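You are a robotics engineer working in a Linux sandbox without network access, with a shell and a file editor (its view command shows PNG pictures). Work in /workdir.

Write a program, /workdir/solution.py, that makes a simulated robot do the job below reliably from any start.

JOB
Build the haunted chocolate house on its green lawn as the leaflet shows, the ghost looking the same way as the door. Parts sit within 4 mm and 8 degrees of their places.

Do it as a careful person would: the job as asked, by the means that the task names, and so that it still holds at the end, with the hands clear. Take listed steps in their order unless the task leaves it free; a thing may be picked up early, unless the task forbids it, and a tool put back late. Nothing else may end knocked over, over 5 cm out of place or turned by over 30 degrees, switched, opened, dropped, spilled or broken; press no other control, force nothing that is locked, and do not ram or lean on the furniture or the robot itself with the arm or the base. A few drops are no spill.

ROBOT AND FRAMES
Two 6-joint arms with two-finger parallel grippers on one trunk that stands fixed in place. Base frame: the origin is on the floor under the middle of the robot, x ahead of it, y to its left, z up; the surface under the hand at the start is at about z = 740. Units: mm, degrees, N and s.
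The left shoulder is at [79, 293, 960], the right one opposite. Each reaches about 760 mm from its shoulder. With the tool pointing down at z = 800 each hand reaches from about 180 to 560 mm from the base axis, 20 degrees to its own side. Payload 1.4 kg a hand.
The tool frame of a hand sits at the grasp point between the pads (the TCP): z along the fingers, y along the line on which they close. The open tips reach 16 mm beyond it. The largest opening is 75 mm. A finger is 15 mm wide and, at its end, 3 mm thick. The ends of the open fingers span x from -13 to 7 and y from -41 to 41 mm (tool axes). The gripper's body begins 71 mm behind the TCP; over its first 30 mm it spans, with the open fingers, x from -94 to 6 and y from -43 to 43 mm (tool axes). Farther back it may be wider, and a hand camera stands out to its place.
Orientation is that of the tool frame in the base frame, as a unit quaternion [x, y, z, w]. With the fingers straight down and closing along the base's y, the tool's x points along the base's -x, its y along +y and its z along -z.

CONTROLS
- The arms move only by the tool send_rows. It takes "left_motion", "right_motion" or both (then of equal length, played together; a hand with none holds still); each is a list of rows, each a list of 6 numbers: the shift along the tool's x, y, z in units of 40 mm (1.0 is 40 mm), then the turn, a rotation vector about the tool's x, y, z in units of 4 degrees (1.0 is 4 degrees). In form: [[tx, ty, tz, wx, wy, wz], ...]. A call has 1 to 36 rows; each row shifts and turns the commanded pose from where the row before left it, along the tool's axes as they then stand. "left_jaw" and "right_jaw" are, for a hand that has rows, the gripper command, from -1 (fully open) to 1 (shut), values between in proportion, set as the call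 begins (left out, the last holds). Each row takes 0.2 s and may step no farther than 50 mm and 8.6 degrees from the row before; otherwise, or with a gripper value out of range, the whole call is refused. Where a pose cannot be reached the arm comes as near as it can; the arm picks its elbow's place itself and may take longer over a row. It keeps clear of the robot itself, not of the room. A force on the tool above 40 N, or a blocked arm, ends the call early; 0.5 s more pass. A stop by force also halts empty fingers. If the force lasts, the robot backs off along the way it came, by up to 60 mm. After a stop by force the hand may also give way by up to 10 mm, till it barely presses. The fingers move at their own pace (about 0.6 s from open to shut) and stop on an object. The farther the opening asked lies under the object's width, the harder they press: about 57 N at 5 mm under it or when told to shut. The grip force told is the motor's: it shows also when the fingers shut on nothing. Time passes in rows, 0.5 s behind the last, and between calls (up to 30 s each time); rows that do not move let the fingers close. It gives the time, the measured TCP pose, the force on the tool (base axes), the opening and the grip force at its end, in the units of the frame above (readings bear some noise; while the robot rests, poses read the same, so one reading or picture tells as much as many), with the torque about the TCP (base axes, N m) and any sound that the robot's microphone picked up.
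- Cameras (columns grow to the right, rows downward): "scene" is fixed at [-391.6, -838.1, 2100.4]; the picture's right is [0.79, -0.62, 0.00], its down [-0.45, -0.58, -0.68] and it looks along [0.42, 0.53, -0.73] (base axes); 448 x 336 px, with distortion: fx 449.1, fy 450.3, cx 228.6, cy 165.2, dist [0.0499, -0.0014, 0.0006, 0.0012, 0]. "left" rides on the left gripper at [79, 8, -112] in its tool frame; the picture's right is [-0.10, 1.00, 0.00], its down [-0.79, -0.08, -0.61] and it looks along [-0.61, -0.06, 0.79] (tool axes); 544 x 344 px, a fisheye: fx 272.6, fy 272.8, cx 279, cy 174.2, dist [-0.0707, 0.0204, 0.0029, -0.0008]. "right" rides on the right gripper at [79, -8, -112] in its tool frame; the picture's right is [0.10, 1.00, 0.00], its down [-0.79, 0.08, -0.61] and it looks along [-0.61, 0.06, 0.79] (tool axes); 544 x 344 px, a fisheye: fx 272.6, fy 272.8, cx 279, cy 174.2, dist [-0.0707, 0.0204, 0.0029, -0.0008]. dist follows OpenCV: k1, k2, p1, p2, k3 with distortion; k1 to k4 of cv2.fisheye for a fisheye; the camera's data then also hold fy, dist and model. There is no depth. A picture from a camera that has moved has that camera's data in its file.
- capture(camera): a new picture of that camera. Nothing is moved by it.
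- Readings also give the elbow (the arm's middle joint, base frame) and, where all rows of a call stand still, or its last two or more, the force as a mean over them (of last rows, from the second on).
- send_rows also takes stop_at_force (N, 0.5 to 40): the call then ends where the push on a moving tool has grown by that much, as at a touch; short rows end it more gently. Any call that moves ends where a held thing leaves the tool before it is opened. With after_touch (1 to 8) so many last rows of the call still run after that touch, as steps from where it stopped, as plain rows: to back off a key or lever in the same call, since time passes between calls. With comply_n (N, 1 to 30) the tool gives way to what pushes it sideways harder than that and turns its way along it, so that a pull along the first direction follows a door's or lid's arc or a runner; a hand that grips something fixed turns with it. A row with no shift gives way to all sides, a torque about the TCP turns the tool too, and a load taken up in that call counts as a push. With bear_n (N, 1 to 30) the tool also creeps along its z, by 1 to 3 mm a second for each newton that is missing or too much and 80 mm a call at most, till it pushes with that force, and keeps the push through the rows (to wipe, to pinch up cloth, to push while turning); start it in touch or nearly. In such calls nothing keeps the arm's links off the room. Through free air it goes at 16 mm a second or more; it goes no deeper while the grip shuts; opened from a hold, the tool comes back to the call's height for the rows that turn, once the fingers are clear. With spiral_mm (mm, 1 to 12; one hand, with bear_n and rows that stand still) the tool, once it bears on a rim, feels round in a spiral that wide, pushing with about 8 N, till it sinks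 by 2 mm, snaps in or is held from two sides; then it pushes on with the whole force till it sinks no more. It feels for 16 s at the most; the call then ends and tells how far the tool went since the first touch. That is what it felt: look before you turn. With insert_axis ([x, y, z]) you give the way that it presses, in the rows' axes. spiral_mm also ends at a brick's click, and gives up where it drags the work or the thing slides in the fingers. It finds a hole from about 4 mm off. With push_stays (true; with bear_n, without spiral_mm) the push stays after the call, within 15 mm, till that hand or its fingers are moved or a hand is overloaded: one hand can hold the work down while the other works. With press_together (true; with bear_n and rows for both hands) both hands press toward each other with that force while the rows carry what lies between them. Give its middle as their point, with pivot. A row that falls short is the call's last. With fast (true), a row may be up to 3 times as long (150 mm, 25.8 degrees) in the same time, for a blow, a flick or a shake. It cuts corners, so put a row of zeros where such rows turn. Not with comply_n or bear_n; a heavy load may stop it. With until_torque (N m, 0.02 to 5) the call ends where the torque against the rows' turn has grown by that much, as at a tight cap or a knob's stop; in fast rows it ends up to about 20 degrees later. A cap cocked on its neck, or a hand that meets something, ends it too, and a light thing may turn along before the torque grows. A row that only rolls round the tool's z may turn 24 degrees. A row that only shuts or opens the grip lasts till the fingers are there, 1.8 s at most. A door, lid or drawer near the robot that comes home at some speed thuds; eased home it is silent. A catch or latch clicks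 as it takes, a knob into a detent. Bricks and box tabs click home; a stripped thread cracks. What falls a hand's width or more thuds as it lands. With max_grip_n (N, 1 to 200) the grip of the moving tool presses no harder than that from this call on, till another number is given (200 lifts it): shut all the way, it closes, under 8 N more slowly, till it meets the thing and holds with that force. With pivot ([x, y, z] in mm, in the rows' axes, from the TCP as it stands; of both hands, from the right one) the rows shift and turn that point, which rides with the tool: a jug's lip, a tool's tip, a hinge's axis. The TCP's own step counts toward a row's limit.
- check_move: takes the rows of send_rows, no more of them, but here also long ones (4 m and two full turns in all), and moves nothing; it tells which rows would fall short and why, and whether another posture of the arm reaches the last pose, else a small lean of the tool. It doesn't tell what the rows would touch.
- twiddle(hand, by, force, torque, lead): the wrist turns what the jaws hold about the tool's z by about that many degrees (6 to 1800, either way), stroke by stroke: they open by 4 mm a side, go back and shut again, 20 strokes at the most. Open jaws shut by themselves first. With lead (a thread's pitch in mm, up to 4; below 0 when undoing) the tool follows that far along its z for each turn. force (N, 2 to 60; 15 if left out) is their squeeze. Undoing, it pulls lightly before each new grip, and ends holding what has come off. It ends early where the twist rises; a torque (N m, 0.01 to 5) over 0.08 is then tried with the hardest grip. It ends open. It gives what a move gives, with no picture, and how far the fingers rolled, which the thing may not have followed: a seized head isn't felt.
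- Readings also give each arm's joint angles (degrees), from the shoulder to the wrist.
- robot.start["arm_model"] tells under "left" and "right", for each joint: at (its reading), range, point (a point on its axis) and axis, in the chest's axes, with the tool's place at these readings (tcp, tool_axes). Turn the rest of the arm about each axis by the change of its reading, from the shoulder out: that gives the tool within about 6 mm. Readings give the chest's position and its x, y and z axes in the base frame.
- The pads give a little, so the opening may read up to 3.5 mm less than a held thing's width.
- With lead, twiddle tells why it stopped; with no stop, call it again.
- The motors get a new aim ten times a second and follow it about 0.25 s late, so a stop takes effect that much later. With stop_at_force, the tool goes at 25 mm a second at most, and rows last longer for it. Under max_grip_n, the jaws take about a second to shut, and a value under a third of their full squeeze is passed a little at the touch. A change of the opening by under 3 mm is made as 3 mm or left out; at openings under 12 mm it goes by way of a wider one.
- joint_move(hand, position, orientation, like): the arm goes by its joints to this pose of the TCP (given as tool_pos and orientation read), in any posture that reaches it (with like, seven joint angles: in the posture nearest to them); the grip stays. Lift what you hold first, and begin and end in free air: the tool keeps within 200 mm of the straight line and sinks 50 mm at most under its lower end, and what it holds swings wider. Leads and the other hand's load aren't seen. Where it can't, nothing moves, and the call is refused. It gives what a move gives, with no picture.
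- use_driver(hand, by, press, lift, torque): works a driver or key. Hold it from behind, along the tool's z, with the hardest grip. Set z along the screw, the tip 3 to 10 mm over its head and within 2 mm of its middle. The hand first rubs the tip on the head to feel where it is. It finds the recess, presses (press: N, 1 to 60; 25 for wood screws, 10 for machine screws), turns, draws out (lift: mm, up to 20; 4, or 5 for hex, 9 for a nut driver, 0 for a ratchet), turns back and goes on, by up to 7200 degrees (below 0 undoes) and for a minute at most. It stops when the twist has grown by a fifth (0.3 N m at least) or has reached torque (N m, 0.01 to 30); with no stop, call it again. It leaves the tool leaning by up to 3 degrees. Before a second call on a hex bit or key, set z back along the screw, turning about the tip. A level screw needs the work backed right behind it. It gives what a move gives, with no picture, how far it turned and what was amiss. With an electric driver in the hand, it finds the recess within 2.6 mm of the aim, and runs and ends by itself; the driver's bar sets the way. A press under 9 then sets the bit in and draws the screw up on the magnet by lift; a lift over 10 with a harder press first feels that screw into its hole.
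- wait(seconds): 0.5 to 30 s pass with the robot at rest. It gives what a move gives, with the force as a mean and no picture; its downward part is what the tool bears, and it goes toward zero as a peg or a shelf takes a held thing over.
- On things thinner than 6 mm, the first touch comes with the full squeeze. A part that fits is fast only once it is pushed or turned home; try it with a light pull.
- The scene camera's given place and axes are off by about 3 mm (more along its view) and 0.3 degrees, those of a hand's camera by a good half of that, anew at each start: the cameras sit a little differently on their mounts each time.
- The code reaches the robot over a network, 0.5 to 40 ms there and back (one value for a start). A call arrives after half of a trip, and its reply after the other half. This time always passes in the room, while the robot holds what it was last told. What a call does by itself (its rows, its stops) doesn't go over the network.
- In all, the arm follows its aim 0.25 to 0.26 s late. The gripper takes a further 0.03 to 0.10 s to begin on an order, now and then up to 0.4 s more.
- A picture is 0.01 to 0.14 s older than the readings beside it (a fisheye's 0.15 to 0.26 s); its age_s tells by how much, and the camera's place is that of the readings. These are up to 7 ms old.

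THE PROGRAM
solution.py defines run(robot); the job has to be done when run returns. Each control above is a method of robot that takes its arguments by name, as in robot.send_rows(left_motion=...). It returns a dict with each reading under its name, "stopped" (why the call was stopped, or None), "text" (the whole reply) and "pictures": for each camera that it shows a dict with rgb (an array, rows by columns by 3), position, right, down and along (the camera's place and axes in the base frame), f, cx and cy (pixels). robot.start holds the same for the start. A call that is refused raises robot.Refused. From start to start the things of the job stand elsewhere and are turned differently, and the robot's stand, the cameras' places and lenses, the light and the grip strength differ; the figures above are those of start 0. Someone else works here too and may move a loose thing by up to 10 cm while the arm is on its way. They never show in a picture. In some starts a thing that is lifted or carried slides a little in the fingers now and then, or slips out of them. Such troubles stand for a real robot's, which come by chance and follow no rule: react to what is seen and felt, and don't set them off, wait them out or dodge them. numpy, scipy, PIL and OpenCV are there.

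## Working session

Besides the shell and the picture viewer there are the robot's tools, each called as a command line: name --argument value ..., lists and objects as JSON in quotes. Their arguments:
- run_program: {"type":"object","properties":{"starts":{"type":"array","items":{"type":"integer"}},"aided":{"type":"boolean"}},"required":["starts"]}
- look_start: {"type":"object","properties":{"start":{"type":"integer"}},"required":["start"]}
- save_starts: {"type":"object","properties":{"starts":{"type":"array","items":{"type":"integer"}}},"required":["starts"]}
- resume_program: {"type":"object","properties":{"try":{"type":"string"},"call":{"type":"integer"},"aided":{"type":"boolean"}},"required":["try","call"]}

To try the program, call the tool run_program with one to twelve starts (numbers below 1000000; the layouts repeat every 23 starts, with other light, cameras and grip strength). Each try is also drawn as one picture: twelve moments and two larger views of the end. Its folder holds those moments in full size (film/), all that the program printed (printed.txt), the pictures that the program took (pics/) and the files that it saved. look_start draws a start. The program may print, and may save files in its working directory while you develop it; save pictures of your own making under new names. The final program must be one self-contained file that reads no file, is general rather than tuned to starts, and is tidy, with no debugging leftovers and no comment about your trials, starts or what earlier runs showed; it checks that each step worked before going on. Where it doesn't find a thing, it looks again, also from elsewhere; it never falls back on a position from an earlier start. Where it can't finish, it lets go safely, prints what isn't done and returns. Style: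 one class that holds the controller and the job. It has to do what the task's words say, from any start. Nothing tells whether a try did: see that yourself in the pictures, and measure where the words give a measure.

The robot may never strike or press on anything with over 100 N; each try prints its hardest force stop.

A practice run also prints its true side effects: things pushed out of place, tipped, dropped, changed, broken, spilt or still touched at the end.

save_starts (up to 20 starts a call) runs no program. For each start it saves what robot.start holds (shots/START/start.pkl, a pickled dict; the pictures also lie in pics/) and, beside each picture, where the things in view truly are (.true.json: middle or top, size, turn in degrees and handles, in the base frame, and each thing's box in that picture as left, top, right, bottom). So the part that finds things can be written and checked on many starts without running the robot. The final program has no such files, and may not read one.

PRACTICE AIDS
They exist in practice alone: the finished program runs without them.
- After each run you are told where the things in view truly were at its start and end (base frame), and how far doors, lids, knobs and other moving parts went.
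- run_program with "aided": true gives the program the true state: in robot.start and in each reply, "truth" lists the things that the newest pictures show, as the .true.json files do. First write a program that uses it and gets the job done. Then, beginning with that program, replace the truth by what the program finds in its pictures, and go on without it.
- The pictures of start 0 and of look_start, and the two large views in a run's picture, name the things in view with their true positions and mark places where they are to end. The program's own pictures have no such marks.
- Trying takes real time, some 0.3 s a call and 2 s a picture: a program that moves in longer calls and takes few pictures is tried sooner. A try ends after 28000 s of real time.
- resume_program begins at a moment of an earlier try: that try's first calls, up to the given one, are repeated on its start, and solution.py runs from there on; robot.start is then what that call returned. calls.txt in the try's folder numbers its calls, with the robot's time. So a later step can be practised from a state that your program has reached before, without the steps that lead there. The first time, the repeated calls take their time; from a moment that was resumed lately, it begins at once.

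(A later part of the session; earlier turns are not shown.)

```bash
cd /workdir && ls runs | tail -20; ./lg.sh 018_start12 018_start17
```

```text
009_start10
009_start3
009_start9
010_start17
010_start19
011_start17
011_start19
012_start19
013_start19
014_start19
015_start19
015_start42
016_start19
016_start42
016_start65
017_start65
018_start1
018_start12
018_start17
018_start5
== 018_start12
[0 0.0] camera left [ 0.8 -2.6  3.1] 0.87
[0 0.0] camera right [0.5 0.5 0.7] 0.82
[18 30.6] DRAG lawn [422.8 212.9  95.3] -> [342.8 172.9 175.3] 9
[18 30.6] TAKE lawn left lean -8 [-54.  -39.5  24. ] w 32 gap 37.0 cost 5.0
[39 64.3] DRAGGED True [344.8 181.2 739.3   0.1  -0.1 170.4] False
[39 64.3] TAKE side wall left lean -8 [ 0.  0. 54.] w 8 gap 32.0 cost 3.1
[51 86.2]     to seat [ 1.8  2.  17.6 -0.2  5.5 -0.3]
[53 87.5]     to seat [ 0.7  1.6 15.6  0.2  5.8 -0.2]
[55 88.7]     to seat [ 0.2 -0.1 16.9  0.   5.9 -0.1]
[57 89.9]     to seat [ 0.4  1.5 15.7  0.1  5.6  0.4]
[59 91.2]     to seat [ 0.3  2.3 15.6 -0.   5.7  0.1]
[61 94.6]     to seat [-0.8 -1.1  9.9 -0.4  5.7 -0. ]
[63 98.1]     to seat [-1.1 -0.7  3.2 -0.5  1.1 -0.2]
[66 100.5]     to seat [-1.  -0.4  4.6 -0.5  2.  -0. ]
[68 102.1]     to seat [-1.2 -0.4  5.2  2.2  4.7 -0.2]
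[70 103.8]     to seat [ 0.2 -2.8  8.8  2.   4.9 -0.2]
[72 105.5]     to seat [ 0.   7.8 35.4 -4.5  6.5 -0.8]
[74 107.6]     to seat [-0.8  1.  19.7 -0.6  5.4 -0.2]
[76 108.9]     to seat [-0.4  0.5 16.8 -0.3  5.5  0.1]
[78 112.4]     to seat [ 1.7  1.2 10.4  0.1  5.   0.4]
[81 114.8]     to seat [ 3.5  2.1 15.7  0.2  5.5  0.5]
[83 116.1]     to seat [ 2.5 -1.6 18.3 -0.1  5.7  0.3]
[85 117.3]     to seat [-0.2  3.  14.5  0.2  5.6  0. ]
[87 118.6]     to seat [-0.9  0.1 17.5  0.   5.8 -0. ]
[89 119.9]     to seat [-0.4  1.2 15.6 -0.2  5.7 -0. ]
[91 121.1]     to seat [-0.7 -0.3 16.9 -0.3  5.8  0. ]
[93 124.6]     to seat [ 0.7 -2.1 10.7 -0.2  5.2  0. ]
[96 127.0]     to seat [ 4.6 -1.3 18.1 -0.   5.3  0.1]
[98 128.2]     to seat [ 2.8 -0.2 17.4 -0.   5.4  0.1]
[100 129.4]     to seat [ 0.4  2.3 16.4  0.1  5.5  0.1]
[102 130.7]     to seat [-1.1  1.9 16.8  0.1  5.8  0. ]
[104 131.9]     to seat [-1.   1.5 15.9 -0.1  5.8  0. ]
[106 133.1]     to seat [-0.8  1.7 15.8 -0.1  5.8  0. ]
[108 136.6]     to seat [-0.7 -0.4  9.9 -0.2  5.4 -0. ]
[110 140.1]     to seat [-1.1 -0.1  4.2 -0.5  0.6 -0.1]
[113 142.5]     to seat [-0.8  0.6  6.7 -0.8  1.5  0.1]
[115 144.3]     to seat [-1.3  1.2 17.   0.2  5.   0. ]
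[117 145.6]     to seat [ 1.9  2.3 18.1  0.1  5.5 -0.2]
[119 146.8]     to seat [ 1.7  1.3 18.6 -0.1  5.4 -0.2]
[121 148.1]     to seat [ 0.1 -0.  16.1 -0.3  5.7  0.2]
[123 149.3]     to seat [ 0.2  1.9 15.9  0.1  5.7  0.2]
[125 152.7]     to seat [-0.9  0.6  9.6 -0.1  5.5  0.1]
[127 156.2]     to seat [-1.1 -0.3  2.2 -0.5  1.   0.1]
[132 161.7] PLACED side wall [-0.2  0.   0.  -0.6 -0.4 -0.3] True
real 244 s, cpu 25 s
== 018_start17
[0 0.0] camera left [2.7 2.1 0.8] 0.87
[0 0.0] camera right [-2.3  1.2  4.6] 0.75
[18 29.3] DRAG lawn [562.7  95.3 173.9] -> [482.7  55.3 -46.1] 15
[18 29.3] TAKE lawn left lean -40 [45.7 32.  24. ] w 30.4 gap 35.4 cost 6.7
[40 64.9] DRAGGED True [ 586.7   28.2  740.     0.     0.1 -113.7] False
[40 64.9] DRAG lawn [ 586.7   28.2 -113.7] -> [506.7  28.2 -73.7] 5
[40 64.9] TAKE lawn right lean -48 [-54.  -39.5  24. ] w 32 gap 37.0 cost 7.7
the fingers met the lawn
[46 81.2] DRAG lawn [ 586.7   28.4 -114. ] -> [506.7  28.4 -74. ] 5
[46 81.2] TAKE lawn right lean -48 [-54.  -39.5  24. ] w 32 gap 37.0 cost 7.2
the fingers met the lawn
[52 89.9] DRAG lawn [ 586.5   28.8 -114.1] -> [506.5  28.8 -74.1] 5
[52 89.9] TAKE lawn right lean -48 [-54.  -39.5  24. ] w 32 gap 37.0 cost 7.3
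the fingers are not at the lawn
[61 99.8] DRAG lawn [ 586.7   28.7 -114.1] -> [506.7  28.7 -74.1] 5
[61 99.8] TAKE lawn right lean -48 [-54.  -39.5  24. ] w 32 gap 37.0 cost 7.2
the fingers are not at the lawn
[72 111.0] DRAG lawn [ 586.8   28.8 -114.1] -> [506.8  28.8 -74.1] 5
[72 111.0] TAKE lawn right lean -48 [-54.  -39.5  24. ] w 32 gap 37.0 cost 7.2
the fingers met the lawn
[82 122.5] DRAG lawn [ 586.8   28.8 -114.1] -> [506.8  28.8 -74.1] 5
[82 122.5] TAKE lawn right lean -48 [-54.  -39.5  24. ] w 32 gap 37.0 cost 7.3
the fingers are not at the lawn
[89 131.5] DRAG lawn [ 587.2   29.4 -114. ] -> [507.2  29.4 -74. ] 5
[89 131.5] TAKE lawn right lean -48 [-54.  -39.5  24. ] w 32 gap 37.0 cost 7.2
the fingers met the lawn
[97 141.7] DRAG lawn [ 587.    29.1 -114.1] -> [507.   29.1 -74.1] 5
[97 141.7] TAKE lawn right lean -48 [-54.  -39.5  24. ] w 32 gap 37.0 cost 7.2
the fingers met the lawn
[111 155.7] DRAG lawn [ 587.3   29.3 -114.1] -> [507.3  29.3 -74.1] 5
[111 155.7] TAKE lawn right lean -48 [-54.  -39.5  24. ] w 32 gap 37.0 cost 7.3
the fingers met the lawn
[117 164.8] DRAG lawn [ 587.2   29.2 -114.1] -> [507.2  29.2 -74.1] 5
[117 164.8] TAKE lawn right lean -48 [-54.  -39.5  24. ] w 32 gap 37.0 cost 7.3
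[133 185.6] DRAGGED True [511.3  23.4 740.1   0.   -0.  -78.9] False
[133 185.6] TAKE side wall left lean -16 [ 0.  0. 54.] w 8 gap 32.0 cost 3.7
[146 210.9]     to seat [-0.2 -0.1 16.4  0.   5.3  0.1]
[148 212.1]     to seat [-2.   0.3 16.1 -0.   5.5  0. ]
[150 215.5]     to seat [-3.   0.5  7.1  0.   5.7 -0.2]
[152 218.9]     to seat [-2.2 -0.2 -1.  -0.2  0.5 -0.3]
[157 223.4] PLACED side wall [-0.1 -0.2 -0.1 -0.  -0.9 -0.3] True
real 292 s, cpu 37 s
```

```bash
cd /workdir && sed -n '/TAKE side wall/,/^\[80 /p' runs/018_start12/printed.txt | cut -c1-190
```

```text
[39 64.3] TAKE side wall left lean -8 [ 0.  0. 54.] w 8 gap 32.0 cost 3.1
[40 69.9]   play l 15 gap 32.2 lag [ 1.3 -0.4  0.2] [0.1 0.3 0.3] F [-1.3, -1.2, 1.0] 
[41 69.9]   look l leaf:25/24 fing:82/56 tomb:77/31 tomb:75/32 side:85/59 side:84/80 door:76/135 moon:75/69 1.9s
[42 71.7]   play l 5 gap 32.2 lag [-0.1 -0.1  0.4] [ 0.1 -0.1  0. ] F [0.2, -0.1, 1.1] 
[43 71.7]   look l leaf:25/24 fing:82/56 tomb:82/33 tomb:68/37 side:94/66 side:77/88 door:80/159 moon:67/66 1.3s
[44 73.7]   play l 6 gap 32.2 lag [0.3 0.8 0.9] [-0.2 -0.  -0. ] F [0.8, 0.9, 0.4] 
[45 73.7]   look l leaf:25/24 fing:82/56 tomb:66/35 tomb:66/44 side:82/79 side:69/97 door:76/190 moon:67/70 1.3s
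[46 75.7]   play l 1 gap 7.0 lag [-1.1  0.7  0.1] [-0.3 -0.   0. ] F [1.0, 1.0, 1.8] 
[47 78.2]   play l 10 gap 7.0 lag [-0.5  0.1 -1.9] [-0.3 -0.   0. ] F [0.8, 0.1, -1.4] 
[48 84.0]   play l 26 gap 7.0 lag [0.9 0.5 0.4] [-0.1  0.1 -0.2] F [-0.5, -0.1, 0.1] 
[49 84.0]   look l lawn:77/418 leaf:25/24 fing:82/56 side:100/38 roof:93/107 towe:73/15 1.9s
[49 84.0]     in hand [ 1.   0.1  0.3 -0.2 -0.7  0.1] sd [0.2 0.3 0.3 0.2 0.2 0.5]
[49 84.0] INSERT side wall
[50 86.2]   play l 7 gap 7.0 lag [-0.4  0.5  0.5] [-0.1  0.3  0.1] F [-0.8, 0.6, -0.1] 
[51 86.2]   look l lawn:77/393 leaf:25/24 fing:82/56 side:100/38 roof:88/112 1.3s
[51 86.2]     in hand [ 1.   0.1  0.3 -0.1 -0.8  0.1] sd [0.2 0.3 0.2 0.2 0.1 0.4]
[51 86.2]     to seat [ 1.8  2.  17.6 -0.2  5.5 -0.3]
[52 87.5]   play l 2 gap 7.0 lag [-0.2 -0.  -1. ] [ 0.2 -0.2  0.1] F [0.0, -0.4, -1.1] 
[53 87.5]   look l lawn:77/419 leaf:25/24 fing:82/56 side:100/38 roof:89/115 1.3s
[53 87.5]     in hand [ 1.   0.1  0.3 -0.1 -0.8  0.1] sd [0.2 0.3 0.2 0.1 0.1 0.4]
[53 87.5]     to seat [ 0.7  1.6 15.6  0.2  5.8 -0.2]
[54 88.7]   play l 2 gap 7.0 lag [ 0.9 -0.4  0.4] [ 0.2 -0.2  0.1] F [-0.7, 0.1, -0.9] 
[55 88.7]   look l lawn:79/407 leaf:25/24 fing:82/56 side:100/38 roof:90/114 1.4s
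[55 88.7]     in hand [ 1.   0.1  0.3 -0.1 -0.8  0. ] sd [0.2 0.3 0.2 0.1 0.1 0.4]
[55 88.7]     to seat [ 0.2 -0.1 16.9  0.   5.9 -0.1]
[56 89.9]   play l 2 gap 7.0 lag [-0.2 -0.1 -0.4] [ 0.1  0.1 -0.4] F [0.3, 0.1, -0.7] 
[57 89.9]   look l lawn:77/413 leaf:25/24 fing:82/56 side:100/38 roof:89/112 1.6s
[57 89.9]     in hand [ 1.   0.2  0.3 -0.1 -0.8  0. ] sd [0.2 0.3 0.2 0.1 0.1 0.4]
[57 89.9]     to seat [ 0.4  1.5 15.7  0.1  5.6  0.4]
[58 91.2]   play l 2 gap 7.0 lag [-1.   0.  -0.8] [-0. -0. -0.] F [1.0, 0.8, -0.2] 
[59 91.2]   look l lawn:74/408 leaf:25/24 fing:82/56 side:100/38 roof:90/112 1.4s
[59 91.2]     in hand [ 1.   0.2  0.3 -0.1 -0.8 -0. ] sd [0.2 0.3 0.2 0.1 0.1 0.4]
[59 91.2]     to seat [ 0.3  2.3 15.6 -0.   5.7  0.1]
[60 94.6]   play l 13 gap 7.0 lag [ 1.9 -0.2  0.8] [-0.3 -0.3  0. ] F [1.8, -0.5, 1.7] 
[61 94.6]   look l lawn:74/376 leaf:25/24 fing:82/56 side:100/38 roof:87/113 1.4s
[61 94.6]     in hand [ 1.1  0.2  0.3 -0.1 -0.8 -0. ] sd [0.2 0.3 0.2 0.1 0.1 0.4]
[61 94.6]     to seat [-0.8 -1.1  9.9 -0.4  5.7 -0. ]
[62 98.1]   play l 13 gap 7.0 lag [ 1.5 -1.7  4.2] [-0.4 -0.7  0.2] F [-0.1, 0.3, 5.3] 
[63 98.1]   look l lawn:79/434 leaf:25/24 fing:82/56 side:100/38 roof:82/111 1.9s
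[63 98.1]     in hand [ 1.1  0.2  0.2 -0.1 -0.8 -0.1] sd [0.2 0.3 0.2 0.1 0.1 0.4]
[63 98.1]     to seat [-1.1 -0.7  3.2 -0.5  1.1 -0.2]
[64 99.2]   play l 1 gap 7.0 lag [ 1.  -2.3  0.6] [-0.5 -0.4  0. ] F [0.9, -1.6, 1.6] 
[65 100.5]   play l 4 gap 7.0 lag [ 0.2 -0.3 -3.3] [ 0.2 -0.3 -0.1] F [0.3, -0.6, -4.5] 
[66 100.5]   look l lawn:79/428 leaf:25/24 fing:82/56 side:100/38 roof:86/111 1.3s
[66 100.5]     in hand [ 1.1  0.2  0.2 -0.1 -0.8 -0.1] sd [0.2 0.2 0.2 0.1 0.1 0.4]
[66 100.5]     to seat [-1.  -0.4  4.6 -0.5  2.  -0. ]
[67 102.1]   play l 4 gap 7.0 lag [ 1.1  0.  -3. ] [-0.4  0.3 -0.2] F [-0.4, -1.0, -5.1] 
[68 102.1]   look l lawn:79/375 leaf:25/24 fing:82/56 side:100/38 !roof:25/118 1.3s
[68 102.1]     in hand [ 1.1  0.2  0.3 -0.1 -0.9 -0.1] sd [0.2 0.2 0.2 0.1 0.1 0.4]
[68 102.1]     to seat [-1.2 -0.4  5.2  2.2  4.7 -0.2]
[69 103.8]   play l 4 gap 7.0 lag [ 1.2 -0.8 -0.8] [-0.3  0.   0.2] F [1.5, -1.5, -4.9] 
[70 103.8]   look l lawn:64/385 leaf:25/24 fing:82/56 side:100/36 !roof:15/97 1.7s
[70 103.8]     in hand [ 1.1  0.2  0.3 -0.1 -0.8 -0.1] sd [0.2 0.2 0.2 0.1 0.1 0.3]
[70 103.8]     to seat [ 0.2 -2.8  8.8  2.   4.9 -0.2]
[71 105.5]   play l 4 gap 7.0 lag [-1.1  0.7  1.5] [0.3 0.1 0.2] F [0.9, -0.1, -0.6] 
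[72 105.5]   look l lawn:76/434 leaf:25/24 fing:82/56 side:100/38 roof:82/115 towe:100/10 1.4s
[72 105.5]     in hand [ 1.1  0.2  0.3 -0.1 -0.8 -0. ] sd [0.2 0.2 0.2 0.1 0.1 0.3]
[72 105.5]     to seat [ 0.   7.8 35.4 -4.5  6.5 -0.8]
[73 107.6]   play l 6 gap 7.0 lag [-0.8 -0.5  2.5] [-0.2  0.1  0.3] F [-0.1, -0.2, -0.8] 
[74 107.6]   look l lawn:80/401 leaf:25/24 fing:82/56 side:100/38 roof:85/110 1.5s
[74 107.6]     in hand [ 1.   0.2  0.3 -0.1 -0.8 -0.1] sd [0.2 0.2 0.2 0.1 0.1 0.3]
[74 107.6]     to seat [-0.8  1.  19.7 -0.6  5.4 -0.2]
[75 108.9]   play l 2 gap 7.0 lag [ 0.7 -0.1 -0.7] [-0.1  0.2 -0.2] F [-0.6, -0.1, -0.6] 
[76 108.9]   look l lawn:79/393 leaf:25/24 fing:82/56 side:100/38 roof:87/104 1.4s
[76 108.9]     in hand [ 1.   0.2  0.3 -0.1 -0.9 -0.1] sd [0.2 0.2 0.2 0.1 0.1 0.3]
[76 108.9]     to seat [-0.4  0.5 16.8 -0.3  5.5  0.1]
[77 112.4]   play l 13 gap 7.0 lag [0.4 0.8 2.2] [ 0.1  0.2 -0.2] F [0.9, -0.8, 8.4] 
[78 112.4]   look l lawn:75/394 leaf:25/24 fing:82/56 side:100/38 roof:91/99 1.6s
[78 112.4]     in hand [ 1.   0.2  0.4 -0.1 -0.9 -0.1] sd [0.2 0.2 0.2 0.1 0.1 0.3]
[78 112.4]     to seat [ 1.7  1.2 10.4  0.1  5.   0.4]
[79 113.4]   play l 1 gap 7.0 lag [ 1.2 -0.9  0.8] [-0.2 -0.3  0.1] F [1.3, -1.5, 3.9] 
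[80 114.8]   play l 4 gap 7.0 lag [ 0.5  0.8 -1.8] [ 0.3 -0.  -0.2] F [0.3, 0.4, -0.7] 
```

```bash
cd /workdir && df -h . | tail -1; du -sh runs; du -sh runs/018_start12; ls -la runs/018_start12 | head -12; nproc; free -m | head -2; cat lk.py; cat why.py
```

```text
/dev/vda        252G  2.1G   80G   3% /
618M	runs
41M	runs/018_start12
total 23860
drwxr-xr-x  4 agent agent    4096 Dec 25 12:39 .
drwxr-xr-x 28 agent agent    4096 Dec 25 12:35 ..
-rw-r--r--  1 agent agent  439039 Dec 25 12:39 calls.pkl
-rw-r--r--  1 agent agent    2611 Jan  1  1970 calls.txt
-rw-r--r--  1 agent agent  212248 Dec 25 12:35 ck002_look.pkl
-rw-r--r--  1 agent agent  212106 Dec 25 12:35 ck004_look.pkl
-rw-r--r--  1 agent agent  212109 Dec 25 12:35 ck006_look.pkl
-rw-r--r--  1 agent agent  212390 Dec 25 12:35 ck008_look.pkl
-rw-r--r--  1 agent agent  212249 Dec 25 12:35 ck011_look.pkl
-rw-r--r--  1 agent agent  212108 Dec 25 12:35 ck013_look.pkl
-rw-r--r--  1 agent agent  212109 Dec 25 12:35 ck015_look.pkl
2
               total        used        free      shared  buff/cache   available
Mem:            3984         251        3821          13          72        3733
# offline replay of one look: python3 lk.py RUN N [x0 y0 x1 y1 scale]
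import pickle,sys,json,glob
src=''.join(open(f'src/{f}.py').read() for f in ('p1','p2','p3','p4','dev'))
open('/tmp/sol_lk.py','w').write(src); exec(compile(src,'/tmp/sol_lk.py','exec'))
from PIL import Image
def picture(run,n):
    log=pickle.load(open(f'runs/{run}/calls.pkl','rb'))
    caps=[c for c in log if c[1]=='capture']
    k=[c[0] for c in caps].index(n); cam=caps[k][2]['camera']
    files=sorted(f for f in glob.glob(f'runs/{run}/pics/*.png'))
    files=files[len(files)-len(caps):]
    d=json.load(open(files[k][:-4]+'.json')); d['rgb']=np.array(Image.open(files[k]).convert('RGB'))
    last=[c for c in log if c[0]<n and c[1]!='capture']
    return cam,d,(last[-1][3] if last else None),caps[k][3]
class R:
    Refused=ValueError
    def __init__(s,run,n):
        s.cam,s.pic,s.last,s.cap=picture(run,n)
        s.start=pickle.load(open('shots/19/start.pkl','rb'))
    def capture(s,camera): return dict(s.cap,pictures={camera:s.pic})
def load(run,n):
    r=R(run,n);b=Dev(Proxy(r));b.resume(f'runs/{run}/ck{n-1:03d}_look.pkl');b.reply=r.last or b.reply;b.checkpoint=lambda t:None
    return b,b.arms[r.cam]
if __name__=='__main__':
    run,n=sys.argv[1],int(sys.argv[2]);b,arm=load(run,n)
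    os.chdir('/tmp');view=b.look(arm)
    a=[int(v) for v in sys.argv[3:]] or [0,0,544,344,2]
    k=a[4];im=draw(view,k)[a[1]*k:a[3]*k,a[0]*k:a[2]*k]
    if len(sys.argv)>3:
        view.fits=[];im=np.hstack([im,draw(view,k)[a[1]*k:a[3]*k,a[0]*k:a[2]*k]])
    cv2.imwrite('/tmp/lk.png',im)
exec(open('pt.py').read().split("if __name__")[0])
def why(b,th,pose,top=6):
    out=[]
    for arm in b.arms.values():
        for g in b.grasps(th):
            tool=pose@g.pose;q=b.joints_for(arm,tool);jr=min(joint_room(q),joint_room(b.joints_for(arm,shift(z=28)@tool)))
            if jr>2:
                gap,room=b.opening(arm,th,pose,g)
                near=min((b.clearance(arm,q[None],gap,[o])[0],k) for k,o in enumerate(b.obstacles(th)))
                name=[k for k,m in MODELS.items() if m is b.obstacles(th)[near[1]][0]] or ['space']
                be=b.berth(arm,th,pose,g)
                out.append((g.cost+(0 if be else 100),'%s head %.0f lean %.0f jr %.0f room %.1f near %s %.0f berth %s'%(arm.hand[0],np.degrees(np.arctan2(-g.pose[0,1],g.pose[1,1])),np.degrees(np.arcsin(g.pose[2,0])),jr,room,name[0],near[0],be and '%.1f'%be.cost)))
    for c,t in sorted(out)[:top]: print('  ',t)
if __name__=='__main__':
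  for st in map(int,sys.argv[2:]):
    r=Fake(st);b=B(r);b.T=truth(st);b.o=[];b.survey();th=[t for t in b.things if t.kind==sys.argv[1]][0]
    print(st,as_step(b.place(th)),'leaflet',b.leaflet.pose is not None and as_step(b.leaflet.pose));why(b,th,b.place(th),4)
```

```bash
cd /workdir && cp -r src old/src_c5 && cat > /tmp/e.py <<'EOF'
from ed import F
p2=F('p2')
p2.cut("# Grasps: the grasp point", "LEANS = ", '''# Grasps: the grasp point, the hand's headings, the width between the pads, the most that they may open beyond it
# and a cost. A tray is pinched by the web between two of its holes.
FACES, EDGES, ALL_ROUND = (0, 180), (90, 270), range(0, 360, 15)
GRASPS = {
    'side wall': [((0, 0, 54), FACES, 8, 24, 0), ((-14, 0, 54), FACES, 8, 24, 0.6), ((14, 0, 54), FACES, 8, 24, 0.6),
                  ((0, 0, 54), EDGES, 72, 3, 4)],
    'moon gable': [((0, 0, 88), FACES, 8, 24, 0)],
    'door gable': [((0, 0, 88), FACES, 8, 24, 0)],
    'tombstone': [((0, 0, 38), FACES, 8, 24, 0), ((0, 0, 47), FACES, 8, 24, 0.7), ((0, 0, 33), EDGES, 30, 24, 0.2)],
    'roof': [((0, 0, 81), EDGES, 19, 24, 0), ((0, 0, 87), FACES, 19, 24, 0.5),
             ((0, 0, 86), (45, 225), 26.5, 24, 1.5), ((0, 0, 86), (135, 315), 26.5, 24, 1.5)],
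    'tower': [((0, 0, 100), ALL_ROUND, 40, 24, 0)],
    'spire': [((0, 0, 22), ALL_ROUND, 46, 24, 0)],
    'ghost': [((0, 0, 33), ALL_ROUND, 31, 24, 0)],
    'pumpkin': [((0, 0, 31), ALL_ROUND, 39.5, 24, 0)],
    'block': [((0, -24, 18), FACES, 39, 5, 0)],
    'lawn': [((46, 32, 16), EDGES, 31, 5, 0.3), ((-54, -39.5, 16), FACES, 32, 5, 0.6),
             ((84.3, -11.6, 16), (5.7, 185.7), 51, 15, 0)],
}
''')
p2.sub('''support=0.0, shown=0, missed=False, attempts=0, face=np.zeros(len(FACINGS)))''',
 '''support=0.0, shown=0, missed=False, attempts=0, face=np.zeros(len(FACINGS)),
                               grasps=list_grasps(kind))''')
p2.sub('''class Builder:''','''def list_grasps(kind):
    """All grasps of a thing, with the tool's pose in its frame. On a tray the fingertips reach into its holes."""
    grasps, tip = [], skin(gripper_bodies(0.0)[-1], 2.0)
    tools = turn(Y, LEANS) @ DOWN
    for tool, points in zip(tools, apply(tools, tip)) if kind in TRAYS else ():
        sunk = points[points[:, 2] < points[:, 2].min() + WEB_DEPTH]
        tool[:3, 3] = -(sunk[:, 0].min() + sunk[:, 0].max()) / 2, 0, -sunk[:, 2].max()
    for point, headings, width, spare, cost in GRASPS.get(kind, ()):
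        for heading, (lean, tool) in itertools.product(headings, zip(LEANS, tools)):
            grasps.append(Record(point=point, pose=shift(*point) @ turn(Z, heading) @ tool, width=width, spare=spare,
                                 cost=cost + (lean / 35) ** 2 + 9 * (kind in TRAYS and lean > 0), failures=0))
    return grasps


class Builder:''')
p2.sub("RISE, DIP, FREE_AIR = 14.0, 5.0, 16.0", "RISE, DIP, WEB_DEPTH, FREE_AIR = 14.0, 5.0, 7.5, 16.0")
p2.sub("ATTEMPTS = 12", '''WIGGLE = np.array([(0, 2, 0, 0, 0, 1), (-2, 0, 0, 0, -1, 0), (0, -2, 0, 0, 0, -1), (2, 0, 0, 0, 1, 0), (0, 1, 0, 0, 0, -1),
                   (-1, 0, 0, 0, 1, 0), (0, -1, 0, 0, 0, 1), (1, 0, 0, 0, -1, 0), (0, 0, 0, 0, 0, 0)])
ATTEMPTS = 12''')
p3=F('p3')
p3.cut("    @staticmethod\n    def grasps(thing):","    def plan(","")
p3.p=p3.p.replace("self.grasps(thing)","thing.grasps").replace("self.grasps(tray)","tray.grasps");p3.sub("def plan(","def plan(")
p3.sub("np.minimum(grasp.width + np.array([5] if thing.kind in TRAYS else [24, 16, 10, 6]), OPEN)","np.unique(np.minimum(grasp.width + np.minimum([24, 16, 10, 6], grasp.spare), OPEN))")
p3.sub("            return gaps[0], 0.0","            return gaps[-1], 0.0")
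p3.sub("cost = grasps[k].cost + 8 / first[k] + 8 / last[goal, k] + 0.3 * (arm is not self.busy)\n                options.append((cost, arm.hand, k, goal))",
 "cost = grasps[k].cost + grasps[k].failures + 0.3 * (arm is not self.busy)\n                options.append((cost + 8 / first[k] + 8 / last[goal, k], cost, arm.hand, k, goal))")
p3.sub("for cost, hand, k, goal in sorted(options):","for _, cost, hand, k, goal in sorted(options):")
p3.sub("                    cost = grasps[k].cost + 0.3 * (arm is not self.busy) + ends[0].cost + ends[1].cost\n","                    cost += ends[0].cost + ends[1].cost\n")
p4=F('p4')
p4.p=p4.p.replace("self.grasps(thing)","thing.grasps")
p4.sub("grasp = Record(pose=np.linalg.inv(thing.pose), width=arm.grasp.width)","grasp = self.present_grasp(arm)")
p4.sub("self.opening(arm, thing, self.place(thing), Record(pose=np.linalg.inv(thing.pose), width=arm.grasp.width))","self.opening(arm, thing, self.place(thing), self.present_grasp(arm))")
p4.sub("    def check_hold(self, arm):",'''    @staticmethod
    def present_grasp(arm):
        return Record(pose=np.linalg.inv(arm.held.pose), width=arm.grasp.width, spare=arm.grasp.spare)

    def check_hold(self, arm):''')
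p4.sub('''        self.travel(arm, self.joints_for(arm, aim(1)), plan.start.gap)
''','''        def failure(words):
            self.loosen(root, self.slack(root))
            for other in thing.grasps:
                other.failures += 0.7 * (other.point == grasp.point) + 0.3 * (other is grasp)
            return RuntimeError(f'the fingers {words} the {thing.kind}')

        self.travel(arm, self.joints_for(arm, aim(1)), plan.start.gap)
''')
p4.sub('''            self.loosen(root, self.slack(root))
            raise RuntimeError(f'the fingers met the {thing.kind}')''',"            raise failure('met')")
p4.sub("raise RuntimeError(f'the fingers are not at the {thing.kind}')","raise failure('are not at')")
p4.sub('''            self.loosen(root, self.slack(root))
            raise RuntimeError(f'the fingers missed the {thing.kind}')''',"            raise failure('missed')")
p4.sub("if not -4.5 < arm.gap - grasp.width < 3:","if not -4.5 < arm.gap - grasp.width < 4:")
p4.cut("        def press(steps):","    def set_down(",'''        def press(steps, home=()):
            """Goes through steps of the low end, then of the whole part from its seat. Returns the part's pose from there."""
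            poses = [self.site(base, seat) @ as_pose(step) @ np.linalg.inv(thing.pose) for step in home]
            rows = [*(postures(end, steps) if steps else ()), *(self.joints_for(arm, pose) for pose in poses)]
            self.play(arm, rows + rows[-1:], pressing=True)
            self.loosen(arm.tool, spread(*JOLT / 2))
            self.nudged(base)
            self.look_holding(arm)
            return between(self.site(base, seat), self.place(thing))

        closing = np.degrees(np.arctan2(-thing.pose[1, 0], thing.pose[1, 1])) if thing.kind in ROUND else 0
        end, aside = max((turn(Z, closing + extra) @ shift(half) for extra in (0, 180)), key=ease), 0.0
        down = np.array([0, 0, -1, 0, 0, 0])
        for _ in range(5):
            self.lead(arm, lambda: ends(end, [(-2.5, aside, 4, lean)])[0], (1.5, 0.8, 1.8), end)
            pose = press([(-2.5, aside + wag, height, lean) for wag, height in DIP_STEPS])
            _, across, height = between(end, pose @ end)[:3, 3] - [0, 0, depth]
            if height < -2:
                pose = press([(along, aside, -4, lean) for along in (-1, 0.5, 2, 3)]
                             + [(3, aside, -4, tilt) for tilt in np.linspace(lean, 0, 5)[1:]]
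                             + [(2, aside, -6, 0), (1, aside, -8, 0)], [0 * down, 3 * down])
                for push in (4, 7, 10):
                    if 0.8 < pose[2, 3] < depth - 3 * (push > 4):
                        pose = press([], WIGGLE + push * down)
                if pose[2, 3] < 2.5:
                    return
            else:
                aside = np.clip(aside - 0.5 * across, -1.5, 1.5)
            self.relax(arm)
            self.slide(arm, shift(z=np.clip(depth + 8 - pose[2, 3], 8, 18)) @ self.place(arm.tool), 0.15)
            self.nudged(base)
            self.look_holding(arm)
        raise RuntimeError(f'the {thing.kind} did not go in')

''')
p4.sub("spread(0.4, 0.4, 0.4, 2, 0.7, 0.5))","spread(0.4, 0.4, 0.8, 2, 0.7, 0.5))")
d=F('dev')
d.sub('''        print('[%d %.1f]' % (s.robot.n, s.reply['t']), *a, flush=True)''','''        print('[%d %.1f]' % (s.robot.n, s.reply['t']), *a, flush=True)''')
d.sub("class Proxy:","""_print = print
def print(*a, **k):
    if LOG: 
        with open('log.txt', 'a') as f: _print(*a, file=f)
    else: _print(*a, **k)
LOG = False


class Proxy:""")
d.sub("    proxy = Proxy(robot)\n","    global LOG\n    LOG = True\n    proxy = Proxy(robot)\n")
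d.sub("    print('real %.0f s, cpu %.0f s' % (time.time() - t, time.process_time()))","    _print('real %.0f s, cpu %.0f s, sim %.0f s, left %d' % (time.time() - t, time.process_time(), b.reply['t'], len(b.steps_left())))")
d.sub("for th in s.things if th.shown)","for th in s.things if th.shown and th.kind not in ('leaflet', 'fingertips'))")
EOF
python3 /tmp/e.py && sed -i 's/printed.txt/log.txt/' lg.sh && sed -i 's/b.grasps(th)/th.grasps/' why.py && export OMP_NUM_THREADS=1 OPENBLAS_NUM_THREADS=1 && ./ptall.sh 5 17 21 19
```

```text
12 no hand can bring the tombstone to its place
 1 Not done: tombstone, tombstone, pumpkin, ghost
 1 5 sim 248 s, 114 calls, 67 pics, cpu 20 DRAG lawn[-200.  -40.   20.] roof:r-48/24 c5.4 takes 8
 1 17 sim 426 s, 196 calls, 111 pics, cpu 9 DRAG lawn[-40. -40. 100.] lawn:l-32/5 c6.2 DRAG lawn[-80.   0.  60.] lawn:r-48/5 c8.1 DRAG block[-40.   0.  20.] DRAG block[ 40.   0. -20.] roof:r-48/24 c5.6 tomb:l-40/24 c6.0 tomb:l-24/24 c4.6 takes 15
 1     b.build()
 1     ~~~~~~~^^
 1   File "/tmp/sol_pt.py", line 1677, in build
 1     self.park(arm)
 1     ~~~~~~~~~^^^^^
 1   File "/tmp/sol_pt.py", line 1301, in park
 1     self.play(arm, self.paced(arm, self.route(arm, self.posture(arm), PARKED)))
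 1                                    ~~~~~~~~~~^^^^^^^^^^^^^^^^^^^^^^^^^^^^^^^^
 1   File "/tmp/sol_pt.py", line 1208, in route
 1     raise RuntimeError('there is no clear way')
 1 RuntimeError: there is no clear way
 1 21 TIMEOUT/ERR
 1 19 sim 336 s, 158 calls, 95 pics, cpu 6 roof:r-32/24 c4.5 tomb:l-40/24 c6.3 tomb:l-24/24 c4.6 pump:l+24/24 c5.2 takes 11
```

```bash
cd /workdir && export OMP_NUM_THREADS=1 OPENBLAS_NUM_THREADS=1 && cat > /tmp/a.py <<'EOF'
exec(open('why.py').read().split("if __name__")[0].replace("open('pt.py')","open('/workdir/pt.py')")+"\n") if 0 else None
exec(open('/workdir/pt.py').read().split("if __name__")[0])
class C(B):
    def route(s,arm,start,goal):
        try: return super().route(arm,start,goal)
        except RuntimeError:
            print(s.o[-4:],arm.hand,arm.held and arm.held.kind,'start',start,'goal',goal,s.tool_at(arm,start)[:3,3],s.tool_at(arm,goal)[:3,3])
            obs=s.obstacles();load=s.load(arm.held,arm.held and arm.held.pose)
            share = np.linspace(0, 1, 21)[:, None]
            weights = np.hstack([(1 - share) ** 3, 3 * share * (1 - share) ** 2, 3 * share ** 2 * (1 - share), share ** 3])
            for a,c in ((0,0),(22,22),(55,55)):
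                path = weights @ [start, start - [0, a, 0, 0, 0, 0], goal - [0, c, 0, 0, 0, 0], goal]
                print(joint_room(path).round(),'\n',s.clearance(arm,path,arm.gap,obs,load).round())
                k=s.clearance(arm,path,arm.gap,obs,load).argmin()
                print([( [n for n,m in MODELS.items() if m is o[0]],round(s.clearance(arm,path[k:k+1],arm.gap,[o],load)[0])) for o in obs if s.clearance(arm,path[k:k+1],arm.gap,[o],load)[0]<15])
            raise SystemExit
r=Fake(21);b=C(r);b.T=truth(21);b.o=[];b.build()
EOF
PYTHONPATH=. python3 /tmp/a.py; python3 truth.py 2>/dev/null | head -30
```

```text
 0 lawn  433  119 -121 | bloc  411  413 -111 | roof  495 -170  -90 | towe  276 -230  180 | spir  487 -298  147 | ghos  315  -90  -75 | pump  599 -119  -41 |  [740.0, 756.0] [349.4, 185.0, 958.2] [323.6, -84.6, 958.5]
 1 lawn  509   31  -24 | bloc  560  291  -95 | roof  641 -258  -81 | towe  438 -219   85 | spir  476 -368   88 | ghos  618 -398 -123 | pump  373 -308 -140 |  [740.0, 756.0] [269.0, 448.9, 1013.1] [249.5, -470.8, 1013.7]
 2 lawn  461  221   -1 | bloc  444  469  -62 | roof  448 -196  -85 | towe  544    9  -52 | spir  284 -206   41 | ghos  323  -12   73 | pump  256  294  -29 |  [740.0, 756.0] [367.5, 276.3, 958.5] [274.1, -12.3, 958.3]
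 3 lawn  436  110 -103 | bloc  471  386  -97 | roof  646  -33  -87 | towe  351 -203  -11 | spir  638  110  101 | ghos  450 -334   75 | pump  543 -275 -124 |  [740.0, 756.0] [234.4, 496.0, 988.0] [262.5, -75.4, 982.3]
 4 lawn  413  122   87 | bloc  408  395  -78 | roof  446 -252  -98 | towe  374 -127   63 | spir  259   11   29 | ghos  211  226   -9 | pump  287  -85  117 |  [740.0, 756.0] [305.2, 134.2, 998.6] [259.6, -84.5, 993.8]
 5 lawn  551  160    1 | bloc -- | roof  581  -30   -5 | towe  361  -51 -122 | spir  358 -157 -109 | ghos  511 -162   69 | pump  409  333 -140 |  [740.0, 756.0] [212.3, 511.8, 992.9] [272.6, -17.6, 989.7]
 6 lawn  504  167 -112 | bloc  458  460 -116 | roof  612 -106  -10 | towe  383 -208 -131 | spir  297   -2  -16 | ghos  412  -41  -87 | pump  299 -108  160 |  [740.0, 756.0] [224.0, 505.0, 990.8] [271.8, -28.0, 958.8]
 7 lawn  524  207  176 | bloc  473  420  -95 | roof  619  -49 -109 | towe  480 -112 -126 | spir  566 -317 -154 | ghos  432   12 -113 | pump  423 -295   93 |  [740.0, 756.0] [364.3, 282.4, 958.3] [266.7, -64.8, 990.8]
 8 lawn  497  182  -26 | bloc  479  469  -74 | roof  489  -72   81 | towe  624  -36 -171 | spir  351  -70  177 | ghos  346 -230  119 | pump  506 -198   51 |  [740.0, 756.0] [212.7, 514.3, 997.4] [270.1, -39.1, 958.7]
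 9 lawn  418   98  -93 | bloc  440  348  -83 | roof  472 -254   14 | towe  342 -177  -23 | spir  453  -91  166 | ghos  267  -49  135 | pump  535  -89  116 |  [740.0, 756.0] [299.4, 149.0, 1014.3] [356.0, -171.5, 957.6]
10 lawn  404   48 -163 | bloc  346  340  -64 | roof  525 -323   49 | towe  302 -203   64 | spir  252 -362 -151 | ghos  398 -160  141 | pump  342 -373  132 |  [740.0, 756.0] [318.6, 98.6, 958.4] [352.1, -179.7, 958.3]
11 lawn  541  132  103 | bloc  566  409 -105 | roof  607 -231 -100 | towe  500 -407   11 | spir  472 -150  139 | ghos  407 -258 -157 | pump  398  -74 -116 |  [740.0, 756.0] [258.6, 464.1, 958.1] [261.9, -459.8, 957.0]
12 lawn  432  210   96 | bloc  451  513 -107 | roof  561  -23  178 | towe  548 -180  138 | spir  383 -167   11 | ghos  351    6   77 | pump  408  -80  128 |  [740.0, 756.0] [309.5, 245.5, 958.3] [273.5, -16.1, 958.3]
13 lawn  563  252 -177 | bloc  546  477 -104 | roof  621  -31  103 | towe  555 -276  146 | spir  410  -57 -160 | ghos  458 -184 -177 | pump  391   46  -87 |  [740.0, 756.0] [367.3, 239.4, 958.6] [271.1, -34.9, 992.3]
14 lawn  497  115   99 | bloc  487  390  -87 | roof  518 -165  -89 | towe  513 -376  130 | spir  373  -95  169 | ghos  339   -2  170 | pump  400 -180 -100 |  [740.0, 756.0] [256.3, 463.2, 1018.1] [303.3, -140.5, 958.5]
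15 lawn  428  184  176 | bloc  398  431  -98 | roof  499 -105 -172 | towe  329   20  155 | spir  653 -178 -122 | ghos  377 -102 -114 | pump  266  -78   44 |  [740.0, 756.0] [195.9, 522.0, 957.6] [303.2, -386.4, 955.8]
16 lawn  485   50 -175 | bloc  556  347 -120 | roof  620 -168   81 | towe  440 -162 -172 | spir  415 -317   14 | ghos  681   23 -167 | pump  525 -291   90 |  [740.0, 756.0] [313.5, 538.1, 958.2] [323.1, -83.3, 958.6]
17 lawn  563  106  175 | bloc  489  310  -86 | roof  728 -306 -101 | towe  476 -163 -144 | spir  352    8  167 | ghos  393 -191  -54 | pump  407  -64  -73 |  [740.0, 756.0] [258.2, 461.0, 1010.0] [356.2, -171.5, 958.4]
18 lawn  418  149  173 | bloc  483  391  -63 | roof  557 -290  166 | towe  406 -285 -116 | spir  570 -135  142 | ghos  294  -27   69 | pump  296 -102   30 |  [740.0, 756.0] [313.8, 113.8, 990.6] [321.5, -92.3, 958.3]
19 lawn  455   56  -84 | bloc  445  288  -89 | roof  494 -213  163 | towe  311 -317  119 | spir  276  -82  -31 | ghos  383 -358   94 | pump  292   45  -41 |  [740.0, 756.0] [310.4, 122.4, 991.7] [296.9, -152.5, 990.7]
20 lawn  449   64   -8 | bloc  418  332  -69 | roof  475 -253 -152 | towe  327 -362 -107 | spir  385 -111 -153 | ghos  288 -115   87 | pump  238  121  -60 |  [740.0, 756.0] [320.5, 96.2, 958.4] [344.3, -192.8, 958.4]
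21 lawn  544  170   -3 | bloc  512  403  -85 | roof  618 -101  -34 | towe  397 -365  -87 | spir  479 -142  112 | ghos  527   23 -113 | pump  700 -259  -53 |  [740.0, 756.0] [370.3, 223.5, 958.6] [273.8, -440.9, 1000.9]
22 lawn  476   77  108 | bloc  339  393 -100 | roof  500 -211  -92 | towe  377 -242  120 | spir  258  -60  -24 | ghos  290  274 -167 | pump  247   14 -115 |  [740.0, 756.0] [299.5, 149.7, 987.0] [302.2, -140.4, 1015.9]
('chocolate ghost', (34.0, 34.0, 58.0), (740.0, 798.0))
('chocolate lawn', (280.0, 200.0, 16.0), (740.0, 756.0))
('chocolate pumpkin', (40.0, 40.0, 46.0), (740.0, 786.0))
('door gable', (110.0, 11.0, 118.0), (748.0, 866.0))
('leaflet', (420.0, 193.0, 265.0), (740.0, 1005.0))
('moon gable', (110.0, 8.0, 118.0), (748.0, 866.0))
('purple roof', (136.0, 112.0, 92.0), (740.0, 832.0))Traceback (most recent call last):
  File "/tmp/a.py", line 2, in <module>
    exec(open('/workdir/pt.py').read().split("if __name__")[0])
    ~~~~^^^^^^^^^^^^^^^^^^^^^^^^^^^^^^^^^^^^^^^^^^^^^^^^^^^^^^^
  File "<string>", line 5, in <module>
  File "/tmp/sol_pt.py", line 10, in <module>
    import cv2
ModuleNotFoundError: No module named 'cv2'
```

```bash
cd /workdir && export OMP_NUM_THREADS=1 OPENBLAS_NUM_THREADS=1 && cp /tmp/a.py a.py && python3 a.py
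```

```text
['tomb:l+8/24 c4.0', 'pump:r-40/24 c4.9', 'pump:r+8/24 c6.1', 'ghos:r-24/24 c4.4'] right None start [  66.4   31.2   99.5   47.8   97.9 -100.7] goal [ 33.8  65.8  36.3  55.   82.7 -16.7] [278.7  36.3 838.8] [527.  23. 838.]
[17. 18. 20. 22. 26. 30. 35. 38. 38. 37. 37. 35. 34. 30. 26. 22. 19. 16. 14. 13. 12.] 
 [17. 15. 10.  1. -2. -4. -2. -5. -2. -4. -2. -3. -4. -1.  4. 12. 17. 24. 28. 28. 28.]
[(['side wall'], 10), (['door gable'], -2), (['roof'], -5)]
[17. 18. 20. 22. 26. 30. 35. 38. 38. 37. 37. 35. 34. 30. 26. 22. 19. 16. 14. 13. 12.] 
 [17. 14.  7. 11. 19. 28. 26. 28. 28. 28. 28. 28. 28. 28. 28. 28. 28. 28. 28. 28. 28.]
[(['roof'], 7)]
[17. 18. 20. 22. 26. 30. 35. 38. 38. 37. 37. 35. 34. 30. 26. 22. 19. 16. 14. 13. 12.] 
 [17. 12. 28. 28. 28. 28. 28. 28. 28. 28. 28. 28. 28. 28. 28. 28. 28. 28. 28. 28. 28.]
[(['roof'], 12)]
```

```bash
cd /workdir && export OMP_NUM_THREADS=1 OPENBLAS_NUM_THREADS=1 && cat > /tmp/e.py <<'EOF'
from ed import F
p2=F('p2')
p2.sub('''    'lawn': [((46, 32, 16), EDGES, 31, 5, 0.3), ((-54, -39.5, 16), FACES, 32, 5, 0.6),
             ((84.3, -11.6, 16), (5.7, 185.7), 51, 15, 0)],''','''    'lawn': [((46, 32, 16), EDGES, 31, 5, 0.3), ((-54, -39.5, 16), FACES, 32, 5, 0.6),
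             ((84.3, -11.6, 16), (5.7, 185.7), 51, 15, 0), ((112, -48, 16), EDGES, 26, 14, 0.3),
             ((88, -72, 16), FACES, 26, 14, 0.3)],''')
p3=F('p3')
p3.cut("        share = np.linspace(0, 1, 41)[:, None]\n        weights","            if joint_room(path[1:-1])",'''        best, lift = (-np.inf, None), np.eye(6)[1]
        for first, second, steepness in ARCHES:
            corners = [start, *[start - first * lift] * steepness, *[goal - second * lift] * steepness, goal]
            path = BPoly(np.array(corners)[:, None], [0, 1])(np.linspace(0, 1, 41))
''')
p3.sub("        if best[0] < -7:","        if best[0] < -9:")
p2.sub("PARKED = ","""# How far the shoulder lifts at the start and at the end of a way, and how steeply.
ARCHES = [(0, 0, 1)] + [(*lifts, steepness) for steepness in (1, 3) for lifts in
                        ((10, 10), (22, 10), (10, 22), (22, 22), (36, 22), (22, 36), (36, 36), (55, 55))]
PARKED = """)
F('p1').sub("from scipy import ndimage\n","from scipy import ndimage\nfrom scipy.interpolate import BPoly\n")
EOF
python3 /tmp/e.py; cat > a.py <<'EOF'
exec(open('why.py').read().split("if __name__")[0].split('\n',1)[0]); exec(open('why.py').read().split('\n',1)[1].split("if __name__")[0])
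class C(B):
    def advance(s,th,base,spot):
        try: super().advance(th,base,spot)
        except RuntimeError as e:
            print(e,s.o,'\nlawn',as_step(s.lawn.pose),'block',as_step(s.block.pose));print('take');why(s,th,s.place(th),8)
            for g in s.place(base)@s.seats(th,spot)[:1]: print('put');why(s,th,g,16)
            raise SystemExit
st=int(sys.argv[1]);r=Fake(st);b=C(r);b.T=truth(st);b.o=[];b.build();print('ok',b.o)
EOF
python3 a.py 5; python3 a.py 14;  python3 a.py 21
```

```text
Traceback (most recent call last):
  File "/workdir/a.py", line 1, in <module>
    exec(open('why.py').read().split("if __name__")[0].split('\n',1)[0]); exec(open('why.py').read().split('\n',1)[1].split("if __name__")[0])
    ~~~~^^^^^^^^^^^^^^^^^^^^^^^^^^^^^^^^^^^^^^^^^^^^^^^^^^^^^^^^^^^^^^^^
  File "<string>", line 1
    exec(open('pt.py').read().split("
                                    ^
SyntaxError: unterminated string literal (detected at line 1)
Traceback (most recent call last):
  File "/workdir/a.py", line 1, in <module>
    exec(open('why.py').read().split("if __name__")[0].split('\n',1)[0]); exec(open('why.py').read().split('\n',1)[1].split("if __name__")[0])
    ~~~~^^^^^^^^^^^^^^^^^^^^^^^^^^^^^^^^^^^^^^^^^^^^^^^^^^^^^^^^^^^^^^^^
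  File "<string>", line 1
    exec(open('pt.py').read().split("
                                    ^
SyntaxError: unterminated string literal (detected at line 1)
Traceback (most recent call last):
  File "/workdir/a.py", line 1, in <module>
    exec(open('why.py').read().split("if __name__")[0].split('\n',1)[0]); exec(open('why.py').read().split('\n',1)[1].split("if __name__")[0])
    ~~~~^^^^^^^^^^^^^^^^^^^^^^^^^^^^^^^^^^^^^^^^^^^^^^^^^^^^^^^^^^^^^^^^
  File "<string>", line 1
    exec(open('pt.py').read().split("
                                    ^
SyntaxError: unterminated string literal (detected at line 1)
```

```bash
cd /workdir && export OMP_NUM_THREADS=1 OPENBLAS_NUM_THREADS=1 && sed -i '1d' a.py && sed -i '1i from why import *' a.py && sed -i '1d' why.py && sed -i '1i from pt import *' why.py && python3 a.py 5; python3 a.py 14;  python3 a.py 21
```

```text
no hand can bring the tombstone to its place ['DRAG lawn[-200.  -40.   20.]', 'lawn:l-32/15 c4.2', 'side:l+0/24 c3.1', 'side:l-8/16 c3.6', 'moon:l+24/24 c4.5', 'door:l+16/24 c4.4', 'roof:r-48/24 c5.4', 'towe:l-16/24 c3.6', 'spir:l-24/24 c4.1'] 
lawn [351. 120. 740.   0.   0.  21.] block [ 505.  455.  740.   -0.   -0. -100.]
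take
   l head 180 lean 0 jr 34 room 10.8 near block 12 berth 1.6
   l head 180 lean -8 jr 42 room 10.0 near block 11 berth 1.6
   l head 180 lean 8 jr 25 room 9.9 near block 11 berth 1.7
   l head 90 lean 0 jr 34 room 6.0 near block 7 berth 1.8
   l head 180 lean -16 jr 50 room 9.5 near block 11 berth 1.6
   l head 180 lean 16 jr 15 room 9.2 near block 10 berth 1.8
   l head 90 lean -8 jr 44 room 5.2 near block 6 berth 1.9
   l head 90 lean 8 jr 23 room 5.1 near block 6 berth 2.0
put
   r head -90 lean 40 jr 11 room 4.7 near lawn 6 berth 2.5
   r head 90 lean -40 jr 52 room 5.2 near lawn 6 berth 2.2
   r head -90 lean 48 jr 11 room 5.4 near lawn 6 berth 2.4
   r head 90 lean -48 jr 44 room 6.2 near lawn 7 berth 1.8
   r head 90 lean -56 jr 36 room 6.4 near lawn 7 berth 1.9
   l head -0 lean 0 jr 42 room 0.0 near roof -4 berth None
   l head 180 lean 0 jr 10 room 0.0 near roof -2 berth None
   r head -0 lean 0 jr 28 room 0.0 near roof -4 berth None
   l head -0 lean -8 jr 47 room 0.0 near door gable -3 berth None
   l head -0 lean 8 jr 36 room 0.0 near roof -4 berth None
   l head 180 lean -8 jr 6 room 0.0 near door gable -3 berth None
   l head 180 lean 8 jr 13 room 0.0 near roof -2 berth None
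   r head -0 lean -8 jr 40 room 0.0 near door gable -3 berth None
   r head -0 lean 8 jr 11 room 0.0 near roof -4 berth None
   l head -90 lean 0 jr 40 room 0.0 near roof -9 berth None
   r head 90 lean 0 jr 31 room 0.0 near roof -5 berth None
no hand can bring the tombstone to its place ['DRAG lawn[-160.   40.   80.]', 'lawn:l+0/14 c4.4', 'side:l+0/24 c3.1', 'side:l+0/16 c3.4', 'DRAG block[-80.   0.   0.]', 'bloc:l+0/5 c4.6', 'moon:l-8/24 c3.6', 'door:l-8/24 c3.5', 'DRAG block[80.  0.  0.]', 'bloc:l+0/5 c4.6', 'roof:r-24/24 c3.9', 'towe:r-16/24 c3.3', 'spir:r-16/24 c3.8'] 
lawn [337. 155. 740.   0.   0. 179.] block [487. 390. 740.   0.   0. -87.]
take
   l head -0 lean 0 jr 19 room 10.8 near block 12 berth 1.8
   l head 180 lean 0 jr 44 room 10.8 near block 12 berth 1.6
   l head -0 lean -8 jr 15 room 10.0 near block 11 berth 1.9
   l head -0 lean 8 jr 23 room 9.9 near block 11 berth 1.8
   l head 180 lean -8 jr 47 room 10.0 near block 11 berth 1.6
   l head 180 lean 8 jr 41 room 9.9 near block 11 berth 1.6
   l head 90 lean 0 jr 42 room 6.0 near block 7 berth 1.8
   l head -0 lean -16 jr 11 room 9.5 near block 11 berth 2.2
put
   l head -90 lean 40 jr 41 room 1.7 near tombstone 3 berth 3.2
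   l head 180 lean 0 jr 42 room 0.0 near roof -2 berth None
   l head 180 lean -8 jr 53 room 0.0 near door gable -3 berth None
   l head 180 lean 8 jr 31 room 0.0 near roof -2 berth None
   l head -90 lean 0 jr 22 room 0.0 near roof -9 berth None
   l head 90 lean 0 jr 46 room 0.0 near roof -5 berth None
   l head 180 lean -16 jr 54 room 0.0 near door gable -3 berth None
   l head 180 lean 16 jr 20 room 0.0 near roof -2 berth None
   l head -90 lean -8 jr 18 room 0.0 near roof -9 berth None
   l head -90 lean 8 jr 26 room 0.0 near roof -9 berth None
   l head 90 lean -8 jr 45 room 0.0 near roof -7 berth None
   l head 90 lean 8 jr 43 room 0.0 near roof -11 berth None
   l head -90 lean -16 jr 13 room 0.0 near roof -5 berth None
   l head -90 lean 16 jr 29 room 0.0 near roof -1 berth None
   l head 90 lean -16 jr 41 room 0.0 near roof -2 berth None
   l head 90 lean 16 jr 39 room 0.0 near roof -13 berth None
ok ['DRAG lawn[-200. -120. -100.]', 'lawn:l-32/15 c4.2', 'side:l+0/24 c3.1', 'side:l+0/16 c3.6', 'DRAG block[-100.    0.   10.]', 'bloc:l+0/5 c4.7', 'moon:l-8/24 c3.8', 'door:l+0/24 c3.6', 'DRAG block[ 80.   0. -10.]', 'bloc:l+0/5 c4.7', 'roof:r-40/24 c4.8', 'towe:r-8/24 c3.1', 'spir:r-8/24 c3.6', 'tomb:l+32/24 c6.7', 'tomb:l+8/24 c4.0', 'pump:r-40/24 c4.9', 'pump:r+8/24 c6.1', 'ghos:r-24/24 c4.4']
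```

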